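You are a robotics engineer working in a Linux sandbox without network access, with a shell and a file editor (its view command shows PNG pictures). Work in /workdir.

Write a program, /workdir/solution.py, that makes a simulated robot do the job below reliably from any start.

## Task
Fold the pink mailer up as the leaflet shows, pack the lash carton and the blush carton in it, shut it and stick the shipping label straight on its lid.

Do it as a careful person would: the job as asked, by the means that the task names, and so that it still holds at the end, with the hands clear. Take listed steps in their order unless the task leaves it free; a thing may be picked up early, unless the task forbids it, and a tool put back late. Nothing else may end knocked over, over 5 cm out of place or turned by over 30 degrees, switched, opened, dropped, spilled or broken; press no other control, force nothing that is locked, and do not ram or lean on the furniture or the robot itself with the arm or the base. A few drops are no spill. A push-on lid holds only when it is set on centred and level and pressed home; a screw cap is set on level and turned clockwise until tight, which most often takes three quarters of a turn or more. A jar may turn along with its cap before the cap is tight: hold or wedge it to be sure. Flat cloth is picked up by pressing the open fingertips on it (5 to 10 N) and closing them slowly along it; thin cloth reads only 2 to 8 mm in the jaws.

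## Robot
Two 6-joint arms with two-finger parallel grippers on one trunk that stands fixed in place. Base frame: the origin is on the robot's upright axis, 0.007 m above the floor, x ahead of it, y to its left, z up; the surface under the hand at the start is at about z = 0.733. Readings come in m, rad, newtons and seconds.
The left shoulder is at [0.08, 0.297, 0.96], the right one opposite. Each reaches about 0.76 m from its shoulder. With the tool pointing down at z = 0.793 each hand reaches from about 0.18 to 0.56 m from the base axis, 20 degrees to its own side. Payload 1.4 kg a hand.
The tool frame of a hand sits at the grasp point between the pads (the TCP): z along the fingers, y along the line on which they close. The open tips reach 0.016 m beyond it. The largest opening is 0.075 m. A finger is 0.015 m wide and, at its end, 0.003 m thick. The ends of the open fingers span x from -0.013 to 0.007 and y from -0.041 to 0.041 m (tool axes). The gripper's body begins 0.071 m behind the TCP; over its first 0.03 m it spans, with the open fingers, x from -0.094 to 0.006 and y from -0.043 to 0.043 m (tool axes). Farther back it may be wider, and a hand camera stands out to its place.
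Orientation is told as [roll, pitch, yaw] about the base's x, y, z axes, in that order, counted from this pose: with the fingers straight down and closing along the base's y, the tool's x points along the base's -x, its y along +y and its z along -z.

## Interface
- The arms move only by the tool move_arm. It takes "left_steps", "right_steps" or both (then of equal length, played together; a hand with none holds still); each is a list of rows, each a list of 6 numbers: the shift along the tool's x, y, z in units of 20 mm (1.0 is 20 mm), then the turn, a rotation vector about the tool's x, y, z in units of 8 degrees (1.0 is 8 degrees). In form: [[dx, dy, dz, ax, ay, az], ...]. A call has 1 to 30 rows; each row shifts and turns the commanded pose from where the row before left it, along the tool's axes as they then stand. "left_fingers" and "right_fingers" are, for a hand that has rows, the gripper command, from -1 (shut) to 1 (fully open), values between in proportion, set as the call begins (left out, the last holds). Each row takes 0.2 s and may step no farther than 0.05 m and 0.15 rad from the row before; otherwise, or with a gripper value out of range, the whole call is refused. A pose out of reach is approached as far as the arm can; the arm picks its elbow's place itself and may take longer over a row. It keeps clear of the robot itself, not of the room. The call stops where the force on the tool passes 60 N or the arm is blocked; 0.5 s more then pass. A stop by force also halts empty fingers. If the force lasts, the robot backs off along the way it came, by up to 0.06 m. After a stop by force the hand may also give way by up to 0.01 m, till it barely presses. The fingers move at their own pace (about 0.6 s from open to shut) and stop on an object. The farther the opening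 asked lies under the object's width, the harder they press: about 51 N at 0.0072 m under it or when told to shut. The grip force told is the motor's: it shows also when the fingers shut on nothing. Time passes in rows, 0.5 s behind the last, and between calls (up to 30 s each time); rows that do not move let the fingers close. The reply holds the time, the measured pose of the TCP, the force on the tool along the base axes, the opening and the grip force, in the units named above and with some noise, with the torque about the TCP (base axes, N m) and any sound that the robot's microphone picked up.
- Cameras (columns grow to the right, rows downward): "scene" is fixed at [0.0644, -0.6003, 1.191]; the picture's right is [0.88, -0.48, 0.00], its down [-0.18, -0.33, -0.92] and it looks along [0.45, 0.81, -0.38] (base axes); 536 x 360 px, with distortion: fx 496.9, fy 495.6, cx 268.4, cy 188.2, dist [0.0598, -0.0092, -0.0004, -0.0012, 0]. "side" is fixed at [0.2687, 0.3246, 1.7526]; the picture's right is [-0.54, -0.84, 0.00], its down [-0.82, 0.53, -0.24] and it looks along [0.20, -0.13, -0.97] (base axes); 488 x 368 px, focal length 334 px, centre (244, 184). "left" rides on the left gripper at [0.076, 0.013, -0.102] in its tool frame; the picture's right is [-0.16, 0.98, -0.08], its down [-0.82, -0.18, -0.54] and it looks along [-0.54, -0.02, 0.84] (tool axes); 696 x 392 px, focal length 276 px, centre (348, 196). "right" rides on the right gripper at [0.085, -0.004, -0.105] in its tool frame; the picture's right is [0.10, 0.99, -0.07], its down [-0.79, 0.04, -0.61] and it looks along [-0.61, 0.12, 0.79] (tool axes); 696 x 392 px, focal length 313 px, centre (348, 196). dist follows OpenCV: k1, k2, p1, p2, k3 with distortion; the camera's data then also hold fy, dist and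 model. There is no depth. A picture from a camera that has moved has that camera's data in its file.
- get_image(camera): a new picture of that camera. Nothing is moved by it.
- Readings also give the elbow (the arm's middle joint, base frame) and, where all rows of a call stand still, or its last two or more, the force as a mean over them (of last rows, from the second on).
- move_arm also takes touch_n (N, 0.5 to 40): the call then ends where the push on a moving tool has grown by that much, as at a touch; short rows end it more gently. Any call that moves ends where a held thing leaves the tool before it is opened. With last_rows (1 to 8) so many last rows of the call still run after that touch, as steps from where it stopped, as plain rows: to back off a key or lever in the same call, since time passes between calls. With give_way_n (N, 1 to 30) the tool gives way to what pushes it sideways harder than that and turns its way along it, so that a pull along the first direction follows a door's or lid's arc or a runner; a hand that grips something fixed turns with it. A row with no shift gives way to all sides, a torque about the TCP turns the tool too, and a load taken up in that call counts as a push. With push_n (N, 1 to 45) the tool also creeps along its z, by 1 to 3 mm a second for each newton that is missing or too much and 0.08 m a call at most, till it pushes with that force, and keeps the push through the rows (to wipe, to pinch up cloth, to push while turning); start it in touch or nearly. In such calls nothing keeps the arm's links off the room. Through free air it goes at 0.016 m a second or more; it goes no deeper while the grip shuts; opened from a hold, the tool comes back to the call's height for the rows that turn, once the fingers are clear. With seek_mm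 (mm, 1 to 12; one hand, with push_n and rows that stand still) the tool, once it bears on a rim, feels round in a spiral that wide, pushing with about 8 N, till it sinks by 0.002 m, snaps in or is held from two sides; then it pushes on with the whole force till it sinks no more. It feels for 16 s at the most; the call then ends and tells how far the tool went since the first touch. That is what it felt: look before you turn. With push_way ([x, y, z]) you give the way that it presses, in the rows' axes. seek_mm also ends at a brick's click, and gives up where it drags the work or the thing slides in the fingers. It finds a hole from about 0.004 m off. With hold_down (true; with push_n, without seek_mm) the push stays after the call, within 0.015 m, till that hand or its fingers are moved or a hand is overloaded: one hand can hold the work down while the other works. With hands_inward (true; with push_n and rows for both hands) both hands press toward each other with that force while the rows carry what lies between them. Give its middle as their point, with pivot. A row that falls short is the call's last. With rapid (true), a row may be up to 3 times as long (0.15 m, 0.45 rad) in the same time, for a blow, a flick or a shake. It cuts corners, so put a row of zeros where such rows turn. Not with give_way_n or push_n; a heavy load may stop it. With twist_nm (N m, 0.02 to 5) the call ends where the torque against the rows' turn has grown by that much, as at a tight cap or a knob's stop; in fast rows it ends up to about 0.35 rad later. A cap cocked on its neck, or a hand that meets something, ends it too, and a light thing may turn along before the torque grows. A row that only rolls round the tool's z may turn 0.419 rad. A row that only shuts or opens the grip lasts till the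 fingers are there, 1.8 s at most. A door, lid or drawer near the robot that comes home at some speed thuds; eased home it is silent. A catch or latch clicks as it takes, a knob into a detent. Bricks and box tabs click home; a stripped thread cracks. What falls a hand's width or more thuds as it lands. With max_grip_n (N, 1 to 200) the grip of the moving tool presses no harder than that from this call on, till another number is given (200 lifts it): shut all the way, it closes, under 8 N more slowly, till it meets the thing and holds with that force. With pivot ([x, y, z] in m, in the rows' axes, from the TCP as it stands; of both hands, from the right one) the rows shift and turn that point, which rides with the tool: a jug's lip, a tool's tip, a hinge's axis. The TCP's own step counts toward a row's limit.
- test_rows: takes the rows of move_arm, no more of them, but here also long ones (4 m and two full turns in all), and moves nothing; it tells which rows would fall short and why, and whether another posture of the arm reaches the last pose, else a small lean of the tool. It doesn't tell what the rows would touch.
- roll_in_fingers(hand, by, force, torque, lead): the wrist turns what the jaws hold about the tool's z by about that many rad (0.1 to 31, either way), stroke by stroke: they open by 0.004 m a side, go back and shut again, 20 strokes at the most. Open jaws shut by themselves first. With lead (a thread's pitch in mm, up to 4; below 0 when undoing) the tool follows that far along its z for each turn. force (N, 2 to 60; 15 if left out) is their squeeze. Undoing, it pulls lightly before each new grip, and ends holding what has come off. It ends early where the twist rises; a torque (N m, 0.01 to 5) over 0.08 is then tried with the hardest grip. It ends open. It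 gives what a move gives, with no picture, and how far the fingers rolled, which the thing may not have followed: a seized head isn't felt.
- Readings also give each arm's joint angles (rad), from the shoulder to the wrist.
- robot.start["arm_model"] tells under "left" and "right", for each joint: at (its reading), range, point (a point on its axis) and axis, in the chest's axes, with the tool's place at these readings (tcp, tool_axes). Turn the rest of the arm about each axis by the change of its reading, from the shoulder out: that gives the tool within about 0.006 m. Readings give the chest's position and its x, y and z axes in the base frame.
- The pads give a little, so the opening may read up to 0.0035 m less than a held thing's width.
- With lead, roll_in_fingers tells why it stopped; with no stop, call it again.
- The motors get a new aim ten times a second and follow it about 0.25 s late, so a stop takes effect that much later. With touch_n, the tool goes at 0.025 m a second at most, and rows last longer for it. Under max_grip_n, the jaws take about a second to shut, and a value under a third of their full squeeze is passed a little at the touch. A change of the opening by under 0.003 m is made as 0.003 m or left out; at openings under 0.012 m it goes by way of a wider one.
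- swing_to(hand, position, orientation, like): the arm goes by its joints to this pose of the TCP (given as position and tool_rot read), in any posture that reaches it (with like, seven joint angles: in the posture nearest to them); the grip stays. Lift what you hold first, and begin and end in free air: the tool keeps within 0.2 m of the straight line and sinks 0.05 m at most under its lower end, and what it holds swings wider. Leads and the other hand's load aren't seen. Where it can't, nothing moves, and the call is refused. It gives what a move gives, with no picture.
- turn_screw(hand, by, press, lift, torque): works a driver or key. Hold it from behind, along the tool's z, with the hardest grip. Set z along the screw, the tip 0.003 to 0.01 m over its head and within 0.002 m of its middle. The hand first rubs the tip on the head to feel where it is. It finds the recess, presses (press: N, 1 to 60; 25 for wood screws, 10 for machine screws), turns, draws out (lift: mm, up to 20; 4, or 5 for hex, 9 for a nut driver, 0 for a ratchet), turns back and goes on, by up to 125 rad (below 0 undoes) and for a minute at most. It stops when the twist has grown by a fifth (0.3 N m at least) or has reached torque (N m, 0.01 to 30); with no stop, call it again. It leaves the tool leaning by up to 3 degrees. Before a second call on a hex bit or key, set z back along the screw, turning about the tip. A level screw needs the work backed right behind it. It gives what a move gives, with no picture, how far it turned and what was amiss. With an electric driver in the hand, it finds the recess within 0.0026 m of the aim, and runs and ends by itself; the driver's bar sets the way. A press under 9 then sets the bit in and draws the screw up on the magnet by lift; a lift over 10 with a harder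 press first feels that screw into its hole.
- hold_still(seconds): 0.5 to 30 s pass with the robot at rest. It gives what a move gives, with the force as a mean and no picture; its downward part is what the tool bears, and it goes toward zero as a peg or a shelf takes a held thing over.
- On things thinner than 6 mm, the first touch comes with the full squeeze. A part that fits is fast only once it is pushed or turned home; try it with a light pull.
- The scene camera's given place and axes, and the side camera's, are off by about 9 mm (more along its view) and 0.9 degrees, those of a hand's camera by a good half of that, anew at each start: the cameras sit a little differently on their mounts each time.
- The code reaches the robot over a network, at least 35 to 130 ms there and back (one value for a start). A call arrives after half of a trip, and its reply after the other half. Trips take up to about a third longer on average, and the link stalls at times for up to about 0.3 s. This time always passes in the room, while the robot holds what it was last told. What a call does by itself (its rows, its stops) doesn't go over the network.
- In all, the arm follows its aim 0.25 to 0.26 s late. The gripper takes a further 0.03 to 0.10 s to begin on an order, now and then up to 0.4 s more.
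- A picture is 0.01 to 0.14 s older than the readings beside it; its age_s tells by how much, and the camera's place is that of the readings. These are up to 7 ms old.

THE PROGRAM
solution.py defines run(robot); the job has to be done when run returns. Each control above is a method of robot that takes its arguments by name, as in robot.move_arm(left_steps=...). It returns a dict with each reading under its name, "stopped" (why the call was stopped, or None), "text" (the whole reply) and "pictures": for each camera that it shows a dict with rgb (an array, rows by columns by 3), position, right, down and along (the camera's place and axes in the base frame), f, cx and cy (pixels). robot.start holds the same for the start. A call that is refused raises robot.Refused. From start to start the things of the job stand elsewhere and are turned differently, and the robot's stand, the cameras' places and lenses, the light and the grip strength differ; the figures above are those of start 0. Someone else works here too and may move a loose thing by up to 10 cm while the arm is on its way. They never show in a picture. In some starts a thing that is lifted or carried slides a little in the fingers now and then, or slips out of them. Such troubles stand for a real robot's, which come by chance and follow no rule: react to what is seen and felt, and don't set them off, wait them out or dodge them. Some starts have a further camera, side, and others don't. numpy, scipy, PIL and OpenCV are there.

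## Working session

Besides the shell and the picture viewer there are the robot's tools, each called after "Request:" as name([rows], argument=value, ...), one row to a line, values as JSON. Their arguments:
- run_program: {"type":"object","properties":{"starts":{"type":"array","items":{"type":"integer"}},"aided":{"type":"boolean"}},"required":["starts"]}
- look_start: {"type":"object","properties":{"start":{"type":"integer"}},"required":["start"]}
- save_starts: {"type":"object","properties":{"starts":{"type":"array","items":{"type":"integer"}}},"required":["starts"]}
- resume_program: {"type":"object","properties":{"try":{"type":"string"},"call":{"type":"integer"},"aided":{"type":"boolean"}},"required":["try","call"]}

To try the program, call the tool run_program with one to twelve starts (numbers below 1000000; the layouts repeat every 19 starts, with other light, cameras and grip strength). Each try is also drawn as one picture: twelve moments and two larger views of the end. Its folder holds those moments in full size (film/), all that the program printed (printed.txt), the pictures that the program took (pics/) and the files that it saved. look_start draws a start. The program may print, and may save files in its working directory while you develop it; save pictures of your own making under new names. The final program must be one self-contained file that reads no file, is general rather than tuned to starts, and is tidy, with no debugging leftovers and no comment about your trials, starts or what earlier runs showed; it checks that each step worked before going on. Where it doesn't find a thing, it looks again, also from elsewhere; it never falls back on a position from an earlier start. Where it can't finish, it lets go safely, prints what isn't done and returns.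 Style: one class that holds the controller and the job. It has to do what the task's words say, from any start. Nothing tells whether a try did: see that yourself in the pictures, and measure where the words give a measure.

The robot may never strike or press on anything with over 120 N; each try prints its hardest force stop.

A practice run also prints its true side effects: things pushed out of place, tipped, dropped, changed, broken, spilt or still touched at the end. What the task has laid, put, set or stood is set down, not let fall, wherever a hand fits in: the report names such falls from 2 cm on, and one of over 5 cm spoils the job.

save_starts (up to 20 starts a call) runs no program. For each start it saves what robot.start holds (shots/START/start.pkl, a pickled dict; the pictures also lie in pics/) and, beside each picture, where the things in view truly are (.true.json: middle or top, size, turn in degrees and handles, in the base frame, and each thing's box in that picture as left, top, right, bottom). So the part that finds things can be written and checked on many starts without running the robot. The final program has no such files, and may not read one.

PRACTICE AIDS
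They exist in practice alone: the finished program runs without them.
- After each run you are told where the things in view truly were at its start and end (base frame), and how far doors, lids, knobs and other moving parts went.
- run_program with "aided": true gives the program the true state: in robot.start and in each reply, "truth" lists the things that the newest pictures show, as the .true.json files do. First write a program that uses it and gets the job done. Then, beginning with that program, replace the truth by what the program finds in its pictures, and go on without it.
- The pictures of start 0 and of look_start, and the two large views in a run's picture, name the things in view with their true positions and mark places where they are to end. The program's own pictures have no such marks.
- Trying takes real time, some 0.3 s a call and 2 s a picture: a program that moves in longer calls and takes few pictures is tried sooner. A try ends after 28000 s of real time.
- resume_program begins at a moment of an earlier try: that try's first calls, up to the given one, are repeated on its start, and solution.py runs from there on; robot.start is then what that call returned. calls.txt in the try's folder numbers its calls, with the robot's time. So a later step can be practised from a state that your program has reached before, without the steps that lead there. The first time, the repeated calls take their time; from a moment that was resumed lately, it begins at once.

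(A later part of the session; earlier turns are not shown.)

Request:
run_program(starts=[1027,1035,1036,1032,1039,1040], aided=true)

```text
start 1027: the program ran to its end; ended at 855 s after 600 calls; force stops 0; side effects: none; picture: runs/138_start1027/film.png
truly, at the start (base frame, m): pink mailer middle [0.48, -0.071, 0.751], turned 98.0 degrees; lash carton middle [0.362, 0.16, 0.759], turned -79.0 degrees; pink mailer inside top [0.476, -0.072, 0.753], turned 98.0 degrees; blush carton middle [0.524, 0.339, 0.758], turned 86.0 degrees; shipping label middle [0.455, -0.429, 0.825], turned -96.0 degrees; pink mailer lid middle [0.307, -0.094, 0.751], turned to -0.0 degrees (shut 90.0, open 0.0); pink mailer left lid wing middle [0.321, -0.204, 0.751], turned to 0.0 degrees (shut 90.0, open 0.0); pink mailer tuck flap middle [0.225, -0.105, 0.751], turned to -0.0 degrees (shut 90.0, open 0.0); pink mailer back wall middle [0.393, -0.083, 0.751], turned to -0.0 degrees (shut 90.0, open 0.0); pink mailer right back ear middle [0.378, 0.036, 0.751], turned to 0.0 degrees (shut 90.0, open 0.0); pink mailer right lid wing middle [0.292, 0.015, 0.751], turned to 0.0 degrees (shut 90.0, open 0.0); pink mailer left back ear middle [0.41, -0.202, 0.751], turned to 0.0 degrees (shut 90.0, open 0.0); pink mailer right inner wall middle [0.453, 0.126, 0.751], turned to 0.0 degrees (shut 90.0, open 0.0); pink mailer right wall top middle [0.458, 0.092, 0.751], turned to 0.0 degrees (shut 90.0, open 0.0); pink mailer right outer wall middle [0.463, 0.058, 0.751], turned to -0.0 degrees (shut 90.0, open 0.0); pink mailer left outer wall middle [0.497, -0.2, 0.751], turned to -0.0 degrees (shut 90.0, open 0.0)
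truly, at the end (base frame, m): shipping label middle [0.437, 0.019, 0.813], turned -92.0 degrees; pink mailer left wall top middle [0.443, 0.112, 0.814], turned to 86.5 degrees (shut 90.0, open 0.0); pink mailer left inner wall middle [0.443, 0.108, 0.784], turned to 92.8 degrees (shut 90.0, open 0.0); pink mailer right wall top middle [0.435, -0.078, 0.814], turned to 87.1 degrees (shut 90.0, open 0.0); pink mailer right outer wall middle [0.434, -0.082, 0.783], turned to 89.6 degrees (shut 90.0, open 0.0); pink mailer right inner wall middle [0.435, -0.075, 0.783], turned to 92.3 degrees (shut 90.0, open 0.0); pink mailer lid middle [0.439, 0.017, 0.812], turned to 91.3 degrees (shut 90.0, open 0.0); pink mailer front wall middle [0.382, 0.019, 0.782], turned to 89.3 degrees (shut 90.0, open 0.0); pink mailer tuck flap middle [0.385, 0.019, 0.781], turned to 88.3 degrees (shut 90.0, open 0.0); pink mailer back wall middle [0.494, 0.014, 0.783], turned to 91.1 degrees (shut 90.0, open 0.0); label feeder middle [0.496, -0.433, 0.787], turned -96.0 degrees
truly, parts that move: pink mailer lid turns from 90 (shut) to 0 (open) degrees: -0 at the start, -67.3 to 91.5 on the way, 91.3 at the end; pink mailer left lid wing turns from 90 (shut) to 0 (open) degrees: 0 at the start, 0 to 168.5 on the way, 90.5 at the end; pink mailer tuck flap turns from 90 (shut) to 0 (open) degrees: -0 at the start, -0 to 126.6 on the way, 88.3 at the end; pink mailer back wall turns from 90 (shut) to 0 (open) degrees: -0 at the start, -0 to 162.2 on the way, 91.1 at the end; pink mailer right back ear turns from 90 (shut) to 0 (open) degrees: 0 at the start, -44.1 to 166.9 on the way, 89.5 at the end; pink mailer right lid wing turns from 90 (shut) to 0 (open) degrees: 0 at the start, 0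 to 157.8 on the way, 89.1 at the end; pink mailer left back ear turns from 90 (shut) to 0 (open) degrees: 0 at the start, -78 to 172 on the way, 89.5 at the end; pink mailer right inner wall turns from 90 (shut) to 0 (open) degrees: 0 at the start, 0 to 107.2 on the way, 92.3 at the end

start 1035: the program ran to its end; ended at 849 s after 598 calls; force stops 0; side effects: none; picture: runs/138_start1035/film.png
truly, at the start (base frame, m): pink mailer middle [0.439, 0.037, 0.74], turned -90.0 degrees; lash carton middle [0.579, 0.375, 0.748], turned 176.0 degrees; pink mailer inside top [0.443, 0.037, 0.742], turned -90.0 degrees; blush carton middle [0.627, 0.262, 0.748], turned -131.0 degrees; shipping label middle [0.562, -0.211, 0.814], turned -124.0 degrees; pink mailer right front ear middle [0.353, -0.083, 0.74], turned to -0.0 degrees (shut 90.0, open 0.0); pink mailer right outer wall middle [0.44, -0.093, 0.74], turned to -0.0 degrees (shut 90.0, open 0.0); pink mailer right wall top middle [0.44, -0.128, 0.74], turned to 0.0 degrees (shut 90.0, open 0.0); pink mailer right inner wall middle [0.44, -0.162, 0.74], turned to 0.0 degrees (shut 90.0, open 0.0); pink mailer front wall middle [0.352, 0.037, 0.74], turned to 0.0 degrees (shut 90.0, open 0.0); pink mailer right back ear middle [0.526, -0.083, 0.74], turned to 0.0 degrees (shut 90.0, open 0.0); pink mailer back wall middle [0.528, 0.037, 0.74], turned to -0.0 degrees (shut 90.0, open 0.0); pink mailer left front ear middle [0.353, 0.157, 0.74], turned to -0.0 degrees (shut 90.0, open 0.0); label feeder middle [0.596, -0.233, 0.776], turned -124.0 degrees; pink mailer left outer wall middle [0.439, 0.167, 0.74], turned to -0.0 degrees (shut 90.0, open 0.0); pink mailer right lid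 wing middle [0.614, -0.073, 0.74], turned to 0.0 degrees (shut 90.0, open 0.0)
truly, at the end (base frame, m): shipping label middle [0.461, 0.059, 0.803], turned -86.0 degrees; pink mailer left wall top middle [0.458, 0.149, 0.804], turned to 86.5 degrees (shut 90.0, open 0.0); pink mailer left inner wall middle [0.459, 0.145, 0.773], turned to 92.9 degrees (shut 90.0, open 0.0); pink mailer right wall top middle [0.468, -0.041, 0.804], turned to 88.2 degrees (shut 90.0, open 0.0); pink mailer right outer wall middle [0.468, -0.044, 0.772], turned to 89.6 degrees (shut 90.0, open 0.0); pink mailer right inner wall middle [0.468, -0.037, 0.773], turned to 91.1 degrees (shut 90.0, open 0.0); pink mailer lid middle [0.464, 0.054, 0.801], turned to 91.5 degrees (shut 90.0, open 0.0); label feeder middle [0.595, -0.233, 0.776], turned -124.0 degrees; pink mailer tuck flap middle [0.41, 0.051, 0.771], turned to 88.1 degrees (shut 90.0, open 0.0); pink mailer front wall middle [0.407, 0.051, 0.772], turned to 89.4 degrees (shut 90.0, open 0.0); pink mailer back wall middle [0.519, 0.057, 0.772], turned to 90.9 degrees (shut 90.0, open 0.0)
truly, parts that move: pink mailer right front ear turns from 90 (shut) to 0 (open) degrees: -0 at the start, -0 to 170.3 on the way, 89.5 at the end; pink mailer right outer wall turns from 90 (shut) to 0 (open) degrees: -0 at the start, -2.5 to 90.4 on the way, 89.6 at the end; pink mailer right wall top turns from 90 (shut) to 0 (open) degrees: 0 at the start, 0 to 97.9 on the way, 88.2 at the end; pink mailer right inner wall turns from 90 (shut) to 0 (open) degrees: 0 at the start, 0 to 105.3 on the way, 91.1 at the end; pink mailer front wall turns from 90 (shut) to 0 (open) degrees: 0 at the start, 0 to 125.5 on the way, 89.4 at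 the end; pink mailer right back ear turns from 90 (shut) to 0 (open) degrees: 0 at the start, -43.5 to 170.2 on the way, 89.5 at the end; pink mailer back wall turns from 90 (shut) to 0 (open) degrees: -0 at the start, -0 to 162.2 on the way, 90.9 at the end; pink mailer left front ear turns from 90 (shut) to 0 (open) degrees: -0 at the start, -0 to 157.5 on the way, 89.5 at the end

start 1036: the program ran to its end; ended at 809 s after 587 calls; force stops 0; side effects: none; picture: runs/138_start1036/film.png
truly, at the start (base frame, m): pink mailer middle [0.301, 0.164, 0.749], turned -108.0 degrees; lash carton middle [0.575, 0.371, 0.756], turned 18.0 degrees; pink mailer inside top [0.305, 0.163, 0.751], turned -108.0 degrees; blush carton middle [0.356, 0.461, 0.757], turned -146.0 degrees; shipping label middle [0.512, -0.244, 0.823], turned -78.0 degrees; pink mailer right inner wall middle [0.239, -0.025, 0.749], turned to 0.0 degrees (shut 90.0, open 0.0); pink mailer right wall top middle [0.25, 0.007, 0.749], turned to 0.0 degrees (shut 90.0, open 0.0); pink mailer left outer wall middle [0.341, 0.288, 0.749], turned to -0.0 degrees (shut 90.0, open 0.0); pink mailer left front ear middle [0.256, 0.305, 0.749], turned to -0.0 degrees (shut 90.0, open 0.0); pink mailer right outer wall middle [0.26, 0.04, 0.749], turned to -0.0 degrees (shut 90.0, open 0.0); pink mailer left wall top middle [0.352, 0.321, 0.749], turned to 0.0 degrees (shut 90.0, open 0.0); pink mailer right back ear middle [0.346, 0.023, 0.749], turned to 0.0 degrees (shut 90.0, open 0.0); pink mailer left inner wall middle [0.363, 0.353, 0.749], turned to 0.0 degrees (shut 90.0, open 0.0); pink mailer left back ear middle [0.42, 0.251, 0.749], turned to 0.0 degrees (shut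 90.0, open 0.0); pink mailer right front ear middle [0.181, 0.077, 0.749], turned to -0.0 degrees (shut 90.0, open 0.0); pink mailer front wall middle [0.217, 0.191, 0.749], turned to 0.0 degrees (shut 90.0, open 0.0)
truly, at the end (base frame, m): shipping label middle [0.442, 0.061, 0.813], turned -84.0 degrees; pink mailer left wall top middle [0.432, 0.152, 0.812], turned to 87.8 degrees (shut 90.0, open 0.0); pink mailer left inner wall middle [0.432, 0.149, 0.782], turned to 91.6 degrees (shut 90.0, open 0.0); pink mailer right wall top middle [0.451, -0.037, 0.813], turned to 85.1 degrees (shut 90.0, open 0.0); pink mailer right outer wall middle [0.451, -0.04, 0.781], turned to 89.6 degrees (shut 90.0, open 0.0); pink mailer right inner wall middle [0.451, -0.033, 0.782], turned to 94.2 degrees (shut 90.0, open 0.0); pink mailer right lid wing middle [0.451, -0.029, 0.788], turned to 90.3 degrees (shut 90.0, open 0.0); pink mailer lid middle [0.442, 0.058, 0.811], turned to 90.4 degrees (shut 90.0, open 0.0); label feeder middle [0.552, -0.235, 0.785], turned -78.0 degrees; pink mailer back wall middle [0.497, 0.063, 0.781], turned to 91.0 degrees (shut 90.0, open 0.0); pink mailer tuck flap middle [0.388, 0.052, 0.782], turned to 89.2 degrees (shut 90.0, open 0.0); pink mailer front wall middle [0.385, 0.052, 0.781], turned to 89.4 degrees (shut 90.0, open 0.0); mailer leaflet middle [0.762, -0.001, 0.88], turned -88.0 degrees; wax strip box middle [0.799, 0.441, 0.821], turned -63.0 degrees
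truly, parts that move: pink mailer right inner wall turns from 90 (shut) to 0 (open) degrees: 0 at the start, 0 to 108.2 on the way, 94.2 at the end; pink mailer right wall top turns from 90 (shut) to 0 (open) degrees: 0 at the start, 0 to 86.2 on the way, 85.1 at the end; pink mailer left outer wall turns from 90 (shut) to 0 (open) degrees: -0 at the start, -7.2 to 90.4 on the way, 89.6 at the end; pink mailer left front ear turns from 90 (shut) to 0 (open) degrees: -0 at the start, -0 to 158.2 on the way, 89.5 at the end; pink mailer right outer wall turns from 90 (shut) to 0 (open) degrees: -0 at the start, -2.6 to 90.4 on the way, 89.6 at the end; pink mailer left wall top turns from 90 (shut) to 0 (open) degrees: 0 at the start, 0 to 99.5 on the way, 87.8 at the end; pink mailer right back ear turns from 90 (shut) to 0 (open) degrees: 0 at the start, -15.5 to 144.6 on the way, 89.5 at the end; pink mailer left inner wall turns from 90 (shut) to 0 (open) degrees: 0 at the start, 0 to 104.9 on the way, 91.6 at the end

start 1032: the program ran to its end; ended at 859 s after 627 calls; force stops 0; side effects: none; picture: runs/138_start1032/film.png
truly, at the start (base frame, m): pink mailer middle [0.543, -0.074, 0.745], turned 85.0 degrees; lash carton middle [0.442, 0.169, 0.751], turned 150.0 degrees; pink mailer inside top [0.539, -0.074, 0.746], turned 85.0 degrees; blush carton middle [0.713, 0.104, 0.752], turned -174.0 degrees; shipping label middle [0.279, -0.461, 0.818], turned -108.0 degrees; pink mailer left lid wing middle [0.359, -0.17, 0.745], turned to 0.0 degrees (shut 90.0, open 0.0); pink mailer tuck flap middle [0.286, -0.053, 0.745], turned to -0.0 degrees (shut 90.0, open 0.0); pink mailer lid middle [0.369, -0.06, 0.745], turned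 to -0.0 degrees (shut 90.0, open 0.0); pink mailer left back ear middle [0.446, -0.187, 0.745], turned to 0.0 degrees (shut 90.0, open 0.0); pink mailer back wall middle [0.455, -0.067, 0.745], turned to -0.0 degrees (shut 90.0, open 0.0); pink mailer right lid wing middle [0.378, 0.05, 0.745], turned to 0.0 degrees (shut 90.0, open 0.0); pink mailer left outer wall middle [0.532, -0.204, 0.745], turned to -0.0 degrees (shut 90.0, open 0.0); pink mailer right back ear middle [0.467, 0.052, 0.745], turned to 0.0 degrees (shut 90.0, open 0.0); pink mailer left wall top middle [0.529, -0.239, 0.745], turned to 0.0 degrees (shut 90.0, open 0.0); pink mailer left inner wall middle [0.526, -0.273, 0.745], turned to 0.0 degrees (shut 90.0, open 0.0); label feeder middle [0.317, -0.473, 0.781], turned -108.0 degrees
truly, at the end (base frame, m): shipping label middle [0.438, 0.026, 0.807], turned -68.0 degrees; pink mailer left wall top middle [0.408, 0.111, 0.808], turned to 85.8 degrees (shut 90.0, open 0.0); pink mailer left outer wall middle [0.407, 0.114, 0.776], turned to 89.6 degrees (shut 90.0, open 0.0); pink mailer left inner wall middle [0.409, 0.107, 0.777], turned to 93.5 degrees (shut 90.0, open 0.0); pink mailer right wall top middle [0.477, -0.067, 0.808], turned to 85.8 degrees (shut 90.0, open 0.0); pink mailer right outer wall middle [0.478, -0.07, 0.776], turned to 89.6 degrees (shut 90.0, open 0.0); pink mailer right lid wing middle [0.475, -0.058, 0.782], turned to 90.4 degrees (shut 90.0, open 0.0); pink mailer right inner wall middle [0.475, -0.063, 0.777], turned to 93.5 degrees (shut 90.0, open 0.0); pink mailer lid middle [0.443, 0.022, 0.805], turned to 91.4 degrees (shut 90.0, open 0.0); pink mailer back wall middle [0.494, 0.042, 0.776], turned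 to 91.0 degrees (shut 90.0, open 0.0); pink mailer front wall middle [0.389, 0.002, 0.776], turned to 89.4 degrees (shut 90.0, open 0.0); pink mailer tuck flap middle [0.392, 0.003, 0.775], turned to 88.1 degrees (shut 90.0, open 0.0); label feeder middle [0.317, -0.473, 0.781], turned -108.0 degrees
truly, parts that move: pink mailer left lid wing turns from 90 (shut) to 0 (open) degrees: 0 at the start, -0.2 to 167.5 on the way, 90.2 at the end; pink mailer tuck flap turns from 90 (shut) to 0 (open) degrees: -0 at the start, -0 to 124.7 on the way, 88.1 at the end; pink mailer lid turns from 90 (shut) to 0 (open) degrees: -0 at the start, -68 to 91.5 on the way, 91.4 at the end; pink mailer left back ear turns from 90 (shut) to 0 (open) degrees: 0 at the start, -78.7 to 171.9 on the way, 89.5 at the end; pink mailer back wall turns from 90 (shut) to 0 (open) degrees: -0 at the start, -0 to 162.4 on the way, 91 at the end; pink mailer right lid wing turns from 90 (shut) to 0 (open) degrees: 0 at the start, 0 to 165.5 on the way, 90.4 at the end; pink mailer left outer wall turns from 90 (shut) to 0 (open) degrees: -0 at the start, -15 to 90.4 on the way, 89.6 at the end; pink mailer right back ear turns from 90 (shut) to 0 (open) degrees: 0 at the start, -45 to 170.3 on the way, 89.5 at the end

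start 1039: the program ran to its end; ended at 794 s after 550 calls; force stops 0; side effects: none; picture: runs/138_start1039/film.png
truly, at the start (base frame, m): pink mailer middle [0.391, 0.144, 0.737], turned -127.0 degrees; lash carton middle [0.452, 0.528, 0.744], turned 107.0 degrees; pink mailer inside top [0.395, 0.142, 0.739], turned -127.0 degrees; blush carton middle [0.398, 0.433, 0.745], turned -50.0 degrees; shipping label middle [0.56, -0.177, 0.811], turned -73.0 degrees; pink mailer right wall top middle [0.291, 0.013, 0.737], turned to 0.0 degrees (shut 90.0, open 0.0); pink mailer right inner wall middle [0.27, -0.014, 0.737], turned to 0.0 degrees (shut 90.0, open 0.0); pink mailer right outer wall middle [0.312, 0.041, 0.737], turned to -0.0 degrees (shut 90.0, open 0.0); pink mailer right front ear middle [0.25, 0.101, 0.737], turned to -0.0 degrees (shut 90.0, open 0.0); pink mailer right back ear middle [0.387, -0.004, 0.737], turned to 0.0 degrees (shut 90.0, open 0.0); pink mailer front wall middle [0.322, 0.197, 0.737], turned to 0.0 degrees (shut 90.0, open 0.0); pink mailer right lid wing middle [0.463, -0.05, 0.737], turned to 0.0 degrees (shut 90.0, open 0.0); pink mailer back wall middle [0.461, 0.09, 0.737], turned to -0.0 degrees (shut 90.0, open 0.0); pink mailer lid middle [0.53, 0.038, 0.737], turned to -0.0 degrees (shut 90.0, open 0.0); pink mailer left front ear middle [0.396, 0.292, 0.737], turned to -0.0 degrees (shut 90.0, open 0.0); pink mailer left outer wall middle [0.47, 0.247, 0.737], turned to -0.0 degrees (shut 90.0, open 0.0)
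truly, at the end (base frame, m): shipping label middle [0.437, 0.101, 0.8], turned -89.0 degrees; pink mailer left wall top middle [0.436, 0.194, 0.801], turned to 87.5 degrees (shut 90.0, open 0.0); pink mailer left outer wall middle [0.436, 0.198, 0.769], turned to 89.6 degrees (shut 90.0, open 0.0); pink mailer left lid wing middle [0.438, 0.185, 0.775], turned to 92.8 degrees (shut 90.0, open 0.0); pink mailer left inner wall middle [0.437, 0.191, 0.77], turned to 91.9 degrees (shut 90.0, open 0.0); pink mailer right wall top middle [0.439, 0.004, 0.801], turned to 86.7 degrees (shut 90.0, open 0.0); pink mailer right outer wall middle [0.439, 0.001, 0.769], turned to 89.6 degrees (shut 90.0, open 0.0); pink mailer right inner wall middle [0.439, 0.008, 0.77], turned to 92.6 degrees (shut 90.0, open 0.0); pink mailer lid middle [0.438, 0.099, 0.798], turned to 91.3 degrees (shut 90.0, open 0.0); pink mailer tuck flap middle [0.384, 0.098, 0.768], turned to 88.2 degrees (shut 90.0, open 0.0); pink mailer front wall middle [0.381, 0.098, 0.769], turned to 89.3 degrees (shut 90.0, open 0.0); pink mailer back wall middle [0.494, 0.1, 0.769], turned to 91.1 degrees (shut 90.0, open 0.0); label feeder middle [0.599, -0.166, 0.773], turned -73.0 degrees; mailer leaflet middle [0.792, 0.203, 0.869], turned -81.0 degrees
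truly, parts that move: pink mailer right wall top turns from 90 (shut) to 0 (open) degrees: 0 at the start, 0 to 97.8 on the way, 86.7 at the end; pink mailer right inner wall turns from 90 (shut) to 0 (open) degrees: 0 at the start, 0 to 108.5 on the way, 92.6 at the end; pink mailer right outer wall turns from 90 (shut) to 0 (open) degrees: -0 at the start, -1.7 to 90.4 on the way, 89.6 at the end; pink mailer right front ear turns from 90 (shut) to 0 (open) degrees: -0 at the start, -2.1 to 168.8 on the way, 89.5 at the end; pink mailer right back ear turns from 90 (shut) to 0 (open) degrees: 0 at the start, -45 to 170.9 on the way, 89.5 at the end; pink mailer front wall turns from 90 (shut) to 0 (open) degrees: 0 at the start, 0 to 121.4 on the way, 89.3 at the end; pink mailer right lid wing turns from 90 (shut) to 0 (open) degrees: 0 at the start, 0 to 159.2 on the way, 89.1 at the end; pink mailer back wall turns from 90 (shut) to 0 (open) degrees: -0 at the start, -0 to 162.7 on the way, 91.1 at the end

start 1040: the program ran to its end; ended at 885 s after 613 calls; force stops 0; side effects: none; picture: runs/138_start1040/film.png
truly, at the start (base frame, m): pink mailer middle [0.401, 0.072, 0.741], turned -77.0 degrees; lash carton middle [0.481, 0.36, 0.748], turned -154.0 degrees; pink mailer inside top [0.405, 0.073, 0.742], turned -77.0 degrees; blush carton middle [0.652, 0.398, 0.748], turned 136.0 degrees; shipping label middle [0.524, -0.24, 0.815], turned -49.0 degrees; pink mailer right front ear middle [0.343, -0.064, 0.741], turned to -0.0 degrees (shut 90.0, open 0.0); pink mailer left inner wall middle [0.358, 0.267, 0.741], turned to 0.0 degrees (shut 90.0, open 0.0); pink mailer left wall top middle [0.366, 0.233, 0.741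], turned to 0.0 degrees (shut 90.0, open 0.0); pink mailer left front ear middle [0.291, 0.171, 0.741], turned to -0.0 degrees (shut 90.0, open 0.0); pink mailer left outer wall middle [0.373, 0.199, 0.741], turned to -0.0 degrees (shut 90.0, open 0.0); pink mailer right outer wall middle [0.429, -0.055, 0.741], turned to -0.0 degrees (shut 90.0, open 0.0); pink mailer right wall top middle [0.437, -0.089, 0.741], turned to 0.0 degrees (shut 90.0, open 0.0); pink mailer front wall middle [0.316, 0.053, 0.741], turned to 0.0 degrees (shut 90.0, open 0.0); pink mailer right inner wall middle [0.444, -0.122, 0.741], turned to 0.0 degrees (shut 90.0, open 0.0); pink mailer left back ear middle [0.46, 0.208, 0.741], turned to 0.0 degrees (shut 90.0, open 0.0); pink mailer right back ear middle [0.512, -0.026, 0.741], turned to 0.0 degrees (shut 90.0, open 0.0)
truly, at the end (base frame, m): shipping label middle [0.454, 0.067, 0.803], turned -71.0 degrees; pink mailer left wall top middle [0.427, 0.157, 0.804], turned to 85.5 degrees (shut 90.0, open 0.0); pink mailer left outer wall middle [0.426, 0.161, 0.773], turned to 89.6 degrees (shut 90.0, open 0.0); pink mailer left inner wall middle [0.428, 0.154, 0.774], turned to 93.8 degrees (shut 90.0, open 0.0); pink mailer right wall top middle [0.49, -0.022, 0.804], turned to 88.0 degrees (shut 90.0, open 0.0); pink mailer right outer wall middle [0.492, -0.025, 0.773], turned to 89.6 degrees (shut 90.0, open 0.0); label feeder middle [0.555, -0.213, 0.777], turned -49.0 degrees; pink mailer right lid wing middle [0.489, -0.014, 0.778], turned to 89.1 degrees (shut 90.0, open 0.0); pink mailer right inner wall middle [0.489, -0.018, 0.773], turned to 91.4 degrees (shut 90.0, open 0.0); pink mailer lid middle [0.459, 0.068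, 0.802], turned to 91.5 degrees (shut 90.0, open 0.0); pink mailer back wall middle [0.511, 0.086, 0.773], turned to 90.9 degrees (shut 90.0, open 0.0); pink mailer front wall middle [0.405, 0.049, 0.772], turned to 89.3 degrees (shut 90.0, open 0.0); pink mailer tuck flap middle [0.408, 0.05, 0.771], turned to 88.1 degrees (shut 90.0, open 0.0); mailer leaflet middle [0.84, 0.108, 0.872], turned -96.0 degrees
truly, parts that move: pink mailer right front ear turns from 90 (shut) to 0 (open) degrees: -0 at the start, -1.4 to 166.4 on the way, 89.5 at the end; pink mailer left inner wall turns from 90 (shut) to 0 (open) degrees: 0 at the start, -0.2 to 102.6 on the way, 93.8 at the end; pink mailer left wall top turns from 90 (shut) to 0 (open) degrees: 0 at the start, -0.1 to 99.1 on the way, 85.5 at the end; pink mailer left front ear turns from 90 (shut) to 0 (open) degrees: -0 at the start, -0 to 157 on the way, 89.5 at the end; pink mailer left outer wall turns from 90 (shut) to 0 (open) degrees: -0 at the start, -12.2 to 90.4 on the way, 89.6 at the end; pink mailer right outer wall turns from 90 (shut) to 0 (open) degrees: -0 at the start, -0.9 to 90.4 on the way, 89.6 at the end; pink mailer right wall top turns from 90 (shut) to 0 (open) degrees: 0 at the start, 0 to 94.7 on the way, 88 at the end; pink mailer front wall turns from 90 (shut) to 0 (open) degrees: 0 at the start, 0 to 118.3 on the way, 89.3 at the end
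```

```bash
cd /workdir; cat > tu.sh <<'E'
#!/bin/bash
for r in "$@"; do echo "-- $r"; H='lbe|lfe|rbe|rfe|lo|ro|lt|rt|li|ri|liw|llw|low|lwt|riw|rlw|row|rwt|bw' ./sh.sh $(basename $r) 90 | grep -E "${G:-hooked|in[0-9]|turn|out|shut|TROU|!}" | sed -E 's/ w[0-9.]+//g'; done
E
chmod +x tu.sh; ./tu.sh runs/138*; grep -h TROUBLE runs/138*/out.txt
```

```text
-- runs/138_start1027
541 hooked l[-1 1 -3] r[1 2 -1] box[2 1 0] -2 fw=90 l=60 tf=116
546 in17 l[-3 -3 -6] r[5 -4 -8] box[7 3 0] -8 fw=84 l=89 tf=102
549 turn l[-4 -10 1] r[4 -10 -3] box[6 -10 0] -4 fw=87 l=87 tf=127
552 out l[2 3 -3] r[7 -4 -2] box[6 -7 0] -3 fw=89 l=92 tf=88
556 shut l[2 2 -1] r[1 -1 -1] box[6 -7 0] -3 fw=89 l=92 tf=88
-- runs/138_start1032
554 hooked l[1 1 -2] r[0 1 -1] box[3 3 0] -2 fw=90 l=60 tf=116
559 in17 l[-1 -4 -6] r[4 3 -7] box[4 3 0] -5 fw=84 l=89 tf=101
562 turn l[-1 -12 0] r[2 -7 -6] box[4 -11 0] -2 fw=85 l=87 tf=124
565 out l[4 3 -3] r[2 -5 3] box[3 -11 0] -3 fw=89 l=89 tf=124
569 shut l[3 2 0] r[-1 -2 -5] box[3 -11 0] -3 fw=89 l=85 tf=93
-- runs/138_start1035
524 hooked l[0 3 1] r[0 3 1] box[2 3 0] -3 fw=89 l=58 tf=114
529 in17 l[-2 -3 -3] r[4 -9 -6] box[11 -0 0] -12 fw=86 l=85 tf=108
532 turn l[-3 -15 2] r[5 -15 -2] box[7 -16 0] -5 fw=86 l=83 tf=119
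535 out l[-13 -1 -23] r[-10 -24 9] box[-7 -43 8] -1 tilt8 fw=84 l=92 tf=110
539 shut l[1 0 -1] r[2 -1 -3] box[-26 -71 0] -11 fw=89 l=81 tf=96
-- runs/138_start1036
528 hooked l[-1 0 -2] r[1 2 -1] box[-2 3 0] -3 fw=89 l=61 tf=114
533 in17 l[-3 -5 -5] r[5 -10 -9] box[7 1 0] -11 fw=86 l=85 tf=107
536 turn l[-5 -20 1] r[3 -21 -3] box[0 -21 0] -3 fw=86 l=82 tf=121
539 out l[-12 -6 -24] r[-7 -17 5] box[-11 -46 7] 2 tilt7 fw=84 l=89 tf=112
543 shut l[2 3 2] r[0 0 -5] box[-4 -14 0] 2 fw=89 l=84 tf=95
-- runs/138_start1039
487 hooked l[3 3 1] r[0 2 -1] box[0 4 0] -2 fw=90 l=59 tf=114
492 in17 l[-1 -5 -4] r[9 -7 -13] box[7 3 0] -9 fw=84 l=91 tf=102
495 turn l[-3 -14 1] r[7 -15 -7] box[4 -12 0] -3 fw=86 l=88 tf=126
498 out l[2 2 -1] r[9 -12 0] box[4 -12 0] -3 fw=89 l=89 tf=127
502 shut l[4 2 1] r[1 0 -2] box[-2 -3 0] -2 fw=89 l=87 tf=93 BENT{'l': 3}
-- runs/138_start1040
536 hooked l[-1 -1 -3] r[0 0 -3] box[-1 -2 0] -2 fw=90 l=58 tf=116
541 in17 l[-2 -4 -5] r[2 6 2] box[0 -1 0] -4 fw=86 l=80 tf=108
544 in25 l[-2 -6 -6] r[3 5 -10] box[0 -1 0] -4 fw=84 l=92 tf=99
547 turn l[-4 -18 0] r[1 -6 -4] box[-1 -19 0] -1 fw=84 l=86 tf=118
550 out l[-13 -3 -23] r[-14 -19 12] box[-14 -46 7] 1 tilt7 fw=84 l=89 tf=110
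554 shut l[-3 0 -3] r[-1 -5 -5] box[-10 -38 0] 4 fw=89 l=92 tf=88
```

```bash
cd /workdir && ls runs/138_start1035/pics | grep png | tail -45 | tr '\n' ' ' | sed 's/.png//g'; echo; ls runs/138_start1039/pics | grep png | tail -35 | tr '\n' ' ' | sed 's/.png//g'
```

```text
516_left 517_right 518_scene 519_side 526_left 527_right 528_scene 529_side 539_left 540_right 541_scene 542_side 547_left 548_right 549_scene 550_side 557_left 558_scene 564_left 565_scene 569_left 570_scene 572_left 573_scene 575_left 576_scene 579_left 580_scene 582_left 583_right 584_scene 585_side 590_left 591_right 592_scene 593_side 595_left 598_right 604_left 605_right 606_scene 607_side 609_right 623_left 637_left 
491_right 492_scene 493_side 503_left 504_right 505_scene 506_side 511_left 512_right 513_scene 514_side 522_left 523_scene 529_left 530_scene 534_left 535_scene 537_left 538_scene 540_left 541_scene 544_left 545_scene 547_left 548_right 549_scene 550_side 555_left 556_right 557_scene 558_side 560_left 563_right 577_left 591_left 
```

```bash
cd /workdir && python3 mont.py v/a1.png 3 620 138_start1035 564_left 569_left 572_left 575_left 579_left 576_scene:130,120,400,330 138_start1039 534_left 537_left 540_left
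```

```text
(no output)
```

View /workdir/v/a1.png

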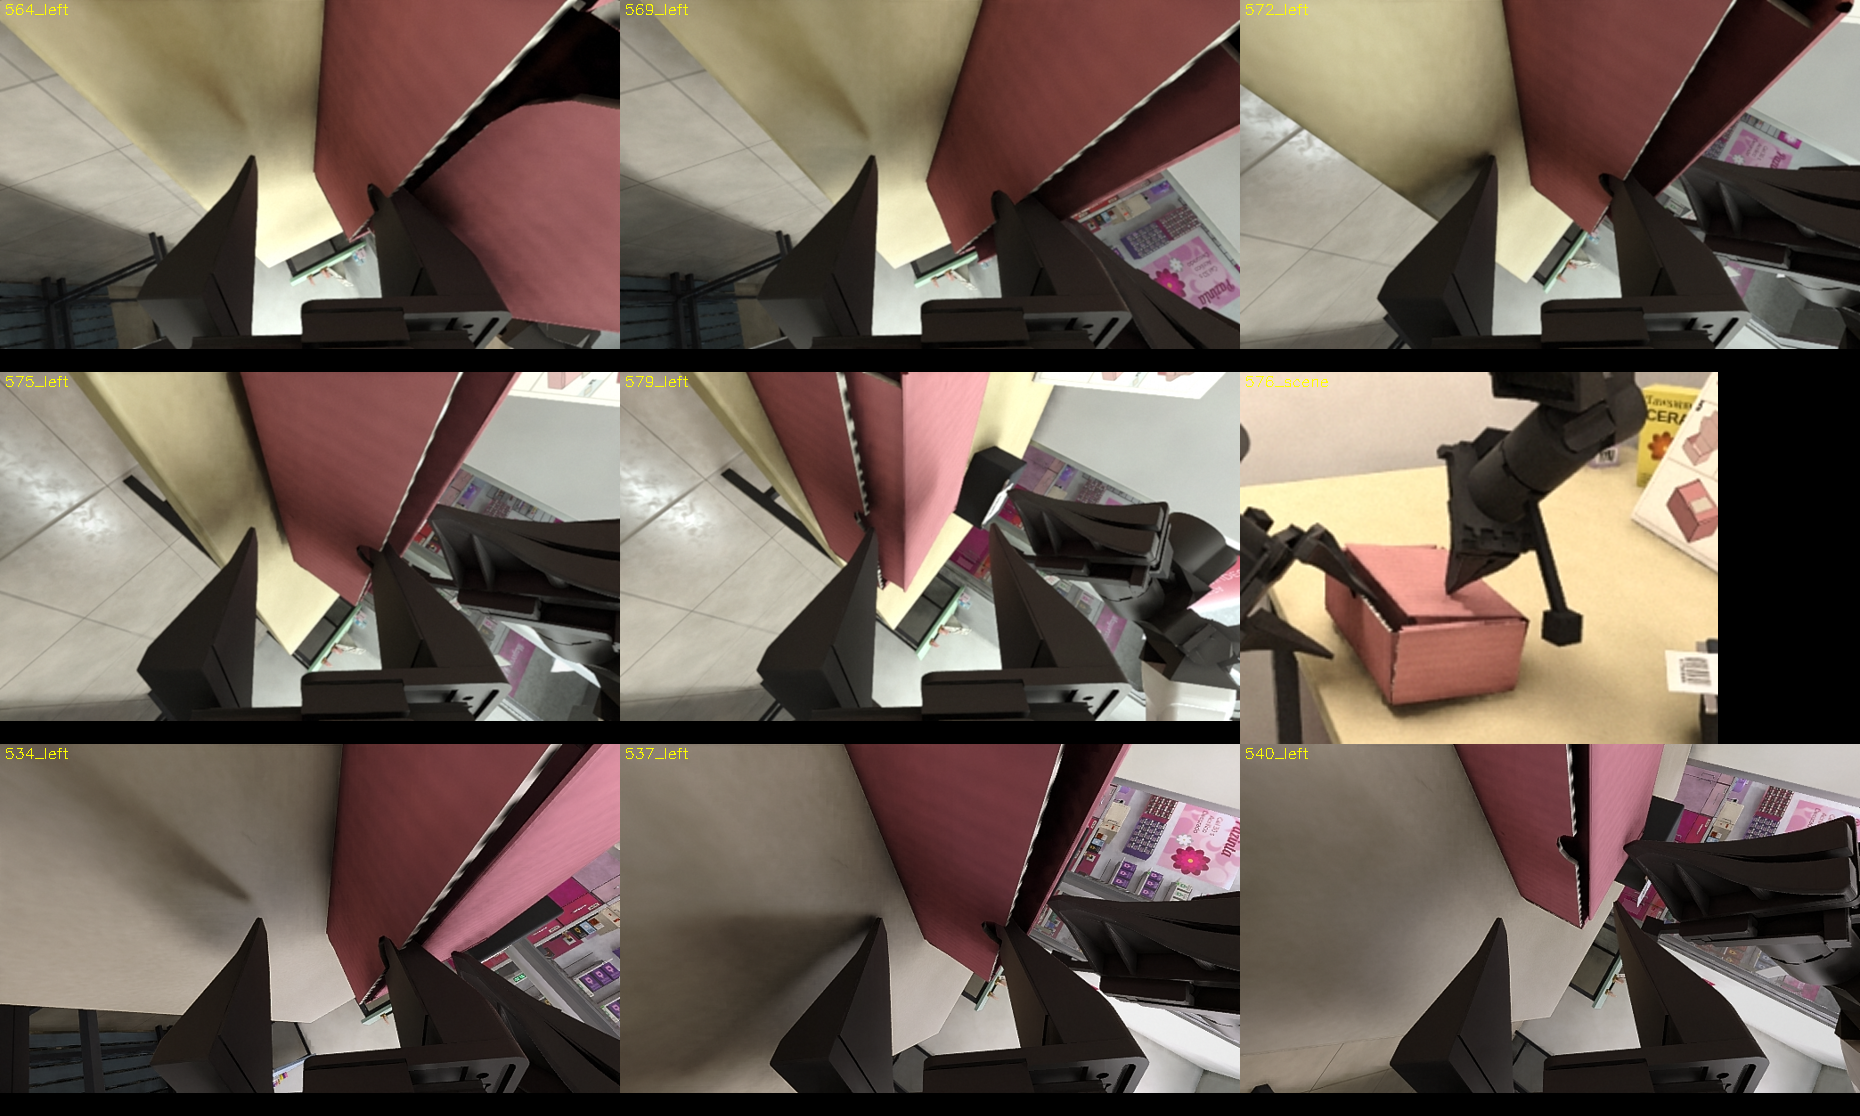

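```bash
cd /workdir && cat > t105.py <<'E'
import sys,re,numpy as np,multiprocessing as mp
from sw3 import *
g=dict(hk=1,hpy=0,hpy2=0,p2=52,y2=-59,y3=-85,fx=42,fr=62,p0=17,fh=-10,l0=76,ld=30,l3=82,pr3=10)
with mp.Pool(2) as p:
  for i,c,t,lift,xy,yaw,ok,err in p.imap(one,[(i,'C',g) for i in range(12)]):
    print(i,*(c[k] for k in('muf','mu','muc','mut','crease')))
    for l in t.split('\n'):
        if re.search(r'\] (in|turn|out)',l): print('   ',re.sub(r' F\[[^]]*\]| w[\d.]+| (?!l=|tf=|fw=)\w+=\d+|\[\d+ [\d.]+\]|\|.*','',l))
E
python3 t105.py; grep -E "hooked|in17|turn|out " runs/138_start1035/out.txt | grep -v turned | cut -c1-120
```

```text
0 0.89 1.32 0.59 0.38 0.94
     in l[1 2 1] r[ 0 -1 6] box[-1 1 -0] -1 fw=88 l=71 tf=112 
     turn l[ 0 -3 0] r[ -3 -13 2] box[ -4 -12 0] 1 fw=89 l=78 tf=126 
     out l[ 2 2 -1] r[-3 -5 -6] box[ -7 -15 -0] 2 fw=89 l=93 tf=87 
1 0.94 0.94 0.48 0.81 0.65
     in l[1 1 0] r[2 0 5] box[-1 -0 -0] -0 fw=87 l=71 tf=112 
     turn l[0 3 0] r[ 0 -5 -1] box[-3 -5 0] 1 fw=88 l=80 tf=127 
     out l[ 2 2 -1] r[ 3 3 -5] box[-3 -5 -0] 1 fw=90 l=93 tf=87 
2 0.81 1.15 0.7 0.5 0.82
     in l[1 4 3] r[ 1 -2 -2] box[-0 6 -0] -0 fw=87 l=79 tf=109 
     turn l[ 0 4 -1] r[-2 -6 -2] box[-4 -1 0] 1 fw=87 l=83 tf=125 
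     out l[ 2 2 -1] r[-4 -2 -4] box[-8 -9 -0] 4 fw=90 l=93 tf=87 
3 0.53 0.7 0.49 0.38 1.09
     in l[2 6 5] r[-1 -3 -8] box[-2 4 -0] -2 fw=87 l=82 tf=108 
     turn l[2 4 1] r[-3 -8 -4] box[-5 -4 0] 1 fw=87 l=83 tf=124 
     out l[ 2 2 -1] r[ 0 2 -7] box[-4 -1 -0] 1 fw=90 l=92 tf=87 
4 0.6 0.99 0.46 0.5 1.0
     in l[1 0 0] r[ 0 -1 5] box[ 0 -0 -0] -2 fw=87 l=72 tf=111 
     turn l[ 2 -2 2] r[ 0 -8 0] box[-1 -9 0] 1 fw=89 l=79 tf=127 
     out l[ 2 2 -1] r[ 1 1 -6] box[-3 -7 -0] -0 fw=89 l=93 tf=87 
5 0.65 1.55 0.51 0.67 1.14
     in l[ 1 -2 -1] r[-2 -3 4] box[ 0 1 -0] -1 fw=87 l=73 tf=110 
     turn l[ 0 -2 -2] r[ -4 -10 0] box[-2 -7 0] 1 fw=88 l=79 tf=126 
     out l[ 2 2 -1] r[-3 -5 -6] box[ -7 -14 -0] 2 fw=90 l=93 tf=87 
6 0.79 1.32 0.52 0.4 1.12
     in l[-1 1 0] r[-1 -3 -2] box[-3 2 -0] -0 fw=87 l=80 tf=107 
     turn l[-2 2 -5] r[-3 -6 0] box[-5 -3 0] 1 fw=87 l=82 tf=122 
     out l[ 2 2 -1] r[-3 -4 -3] box[ -9 -12 -0] 2 fw=89 l=93 tf=87 
7 0.57 0.74 0.37 0.26 0.98
     in l[1 1 2] r[ 1 -4 -7] box[ 0 3 -0] -1 fw=87 l=81 tf=107 
     turn l[ 1 1 -2] r[ -1 -10 -6] box[-2 -4 0] 1 fw=87 l=83 tf=125 
     out l[ 2 2 -1] r[ 3 5 -9] box[-1 2 -0] 1 fw=90 l=92 tf=87 
8 0.69 1.47 0.49 0.89 1.24
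     in l[ 0 -3 -2] r[ 0 -3 4] box[ 2 3 -0] 0 fw=87 l=73 tf=110 
     turn l[ 0 2 -4] r[-1 -6 0] box[0 1 0] 1 fw=88 l=79 tf=125 
     out l[ 2 2 -1] r[-2 -4 -7] box[-5 -6 -0] 2 fw=89 l=93 tf=87 
9 0.63 1.13 0.42 0.43 1.14
     in l[ 0 -3 -2] r[-2 -3 -1] box[-0 1 -0] -1 fw=87 l=76 tf=109 
     turn l[ 0 -1 -5] r[-3 -7 -2] box[-2 -5 0] 0 fw=87 l=80 tf=124 
     out l[ 2 2 -1] r[ 1 0 -8] box[-2 -5 -0] 0 fw=90 l=92 tf=87 
10 0.65 1.28 0.77 0.89 1.15
     in l[ 0 -2 -2] r[-2 -3 6] box[ 1 1 -0] -0 fw=87 l=72 tf=111 
     turn l[ 0 0 -3] r[-3 -8 0] box[-2 -3 0] 1 fw=87 l=79 tf=125 
     out l[ 2 2 -1] r[-4 -5 -7] box[-6 -9 -0] 2 fw=89 l=93 tf=86 
11 0.45 0.73 0.5 0.49 0.67
     in l[1 1 1] r[ 1 -2 -6] box[-0 1 -0] -1 fw=86 l=82 tf=107 
     turn l[2 3 2] r[ 0 -8 -5] box[-2 -5 0] 1 fw=89 l=83 tf=129 
     out l[ 2 2 -1] r[ 3 4 -8] box[-2 -4 -0] 0 fw=90 l=93 tf=87 
[524 746.0] hooked l[0 3 1] F[ 1 0 -0] w60.3 r[0 3 1] F[-1 2 -1] w46.2 box[2 3 0] -3 bw=90 fw=89 liw=93 llw=89 low=90 lw
[529 752.9] in17 l[-2 -3 -3] F[ 0 -1 -0] w60.3 r[ 4 -9 -6] F[-1 4 14] w0.0 box[11 -0 0] -12 bw=89 fw=86 liw=93 low=90 lw
[532 754.5] turn l[ -3 -15 2] F[ -7 -14 16] w59.9 r[ 5 -15 -2] F[-1 5 5] w0.0 box[ 7 -16 0] -5 fw=86 liw=93 low=90 lwt=8
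[535 756.5] out l[-13 -1 -23] F[ 3 6 -8] w60.3 r[-10 -24 9] F[-2 -2 11] w0.0 box[ -7 -43 8] -1 tilt8 bw=84 fw=84 liw=93 
[591 832.9] out r[-1 4 4] F[-1 2 0] w14.1 bw=91 fw=89 liw=93 low=90 lwt=86 l=91 riw=91 rlw=92 row=90 rwt=88 tf=88
```

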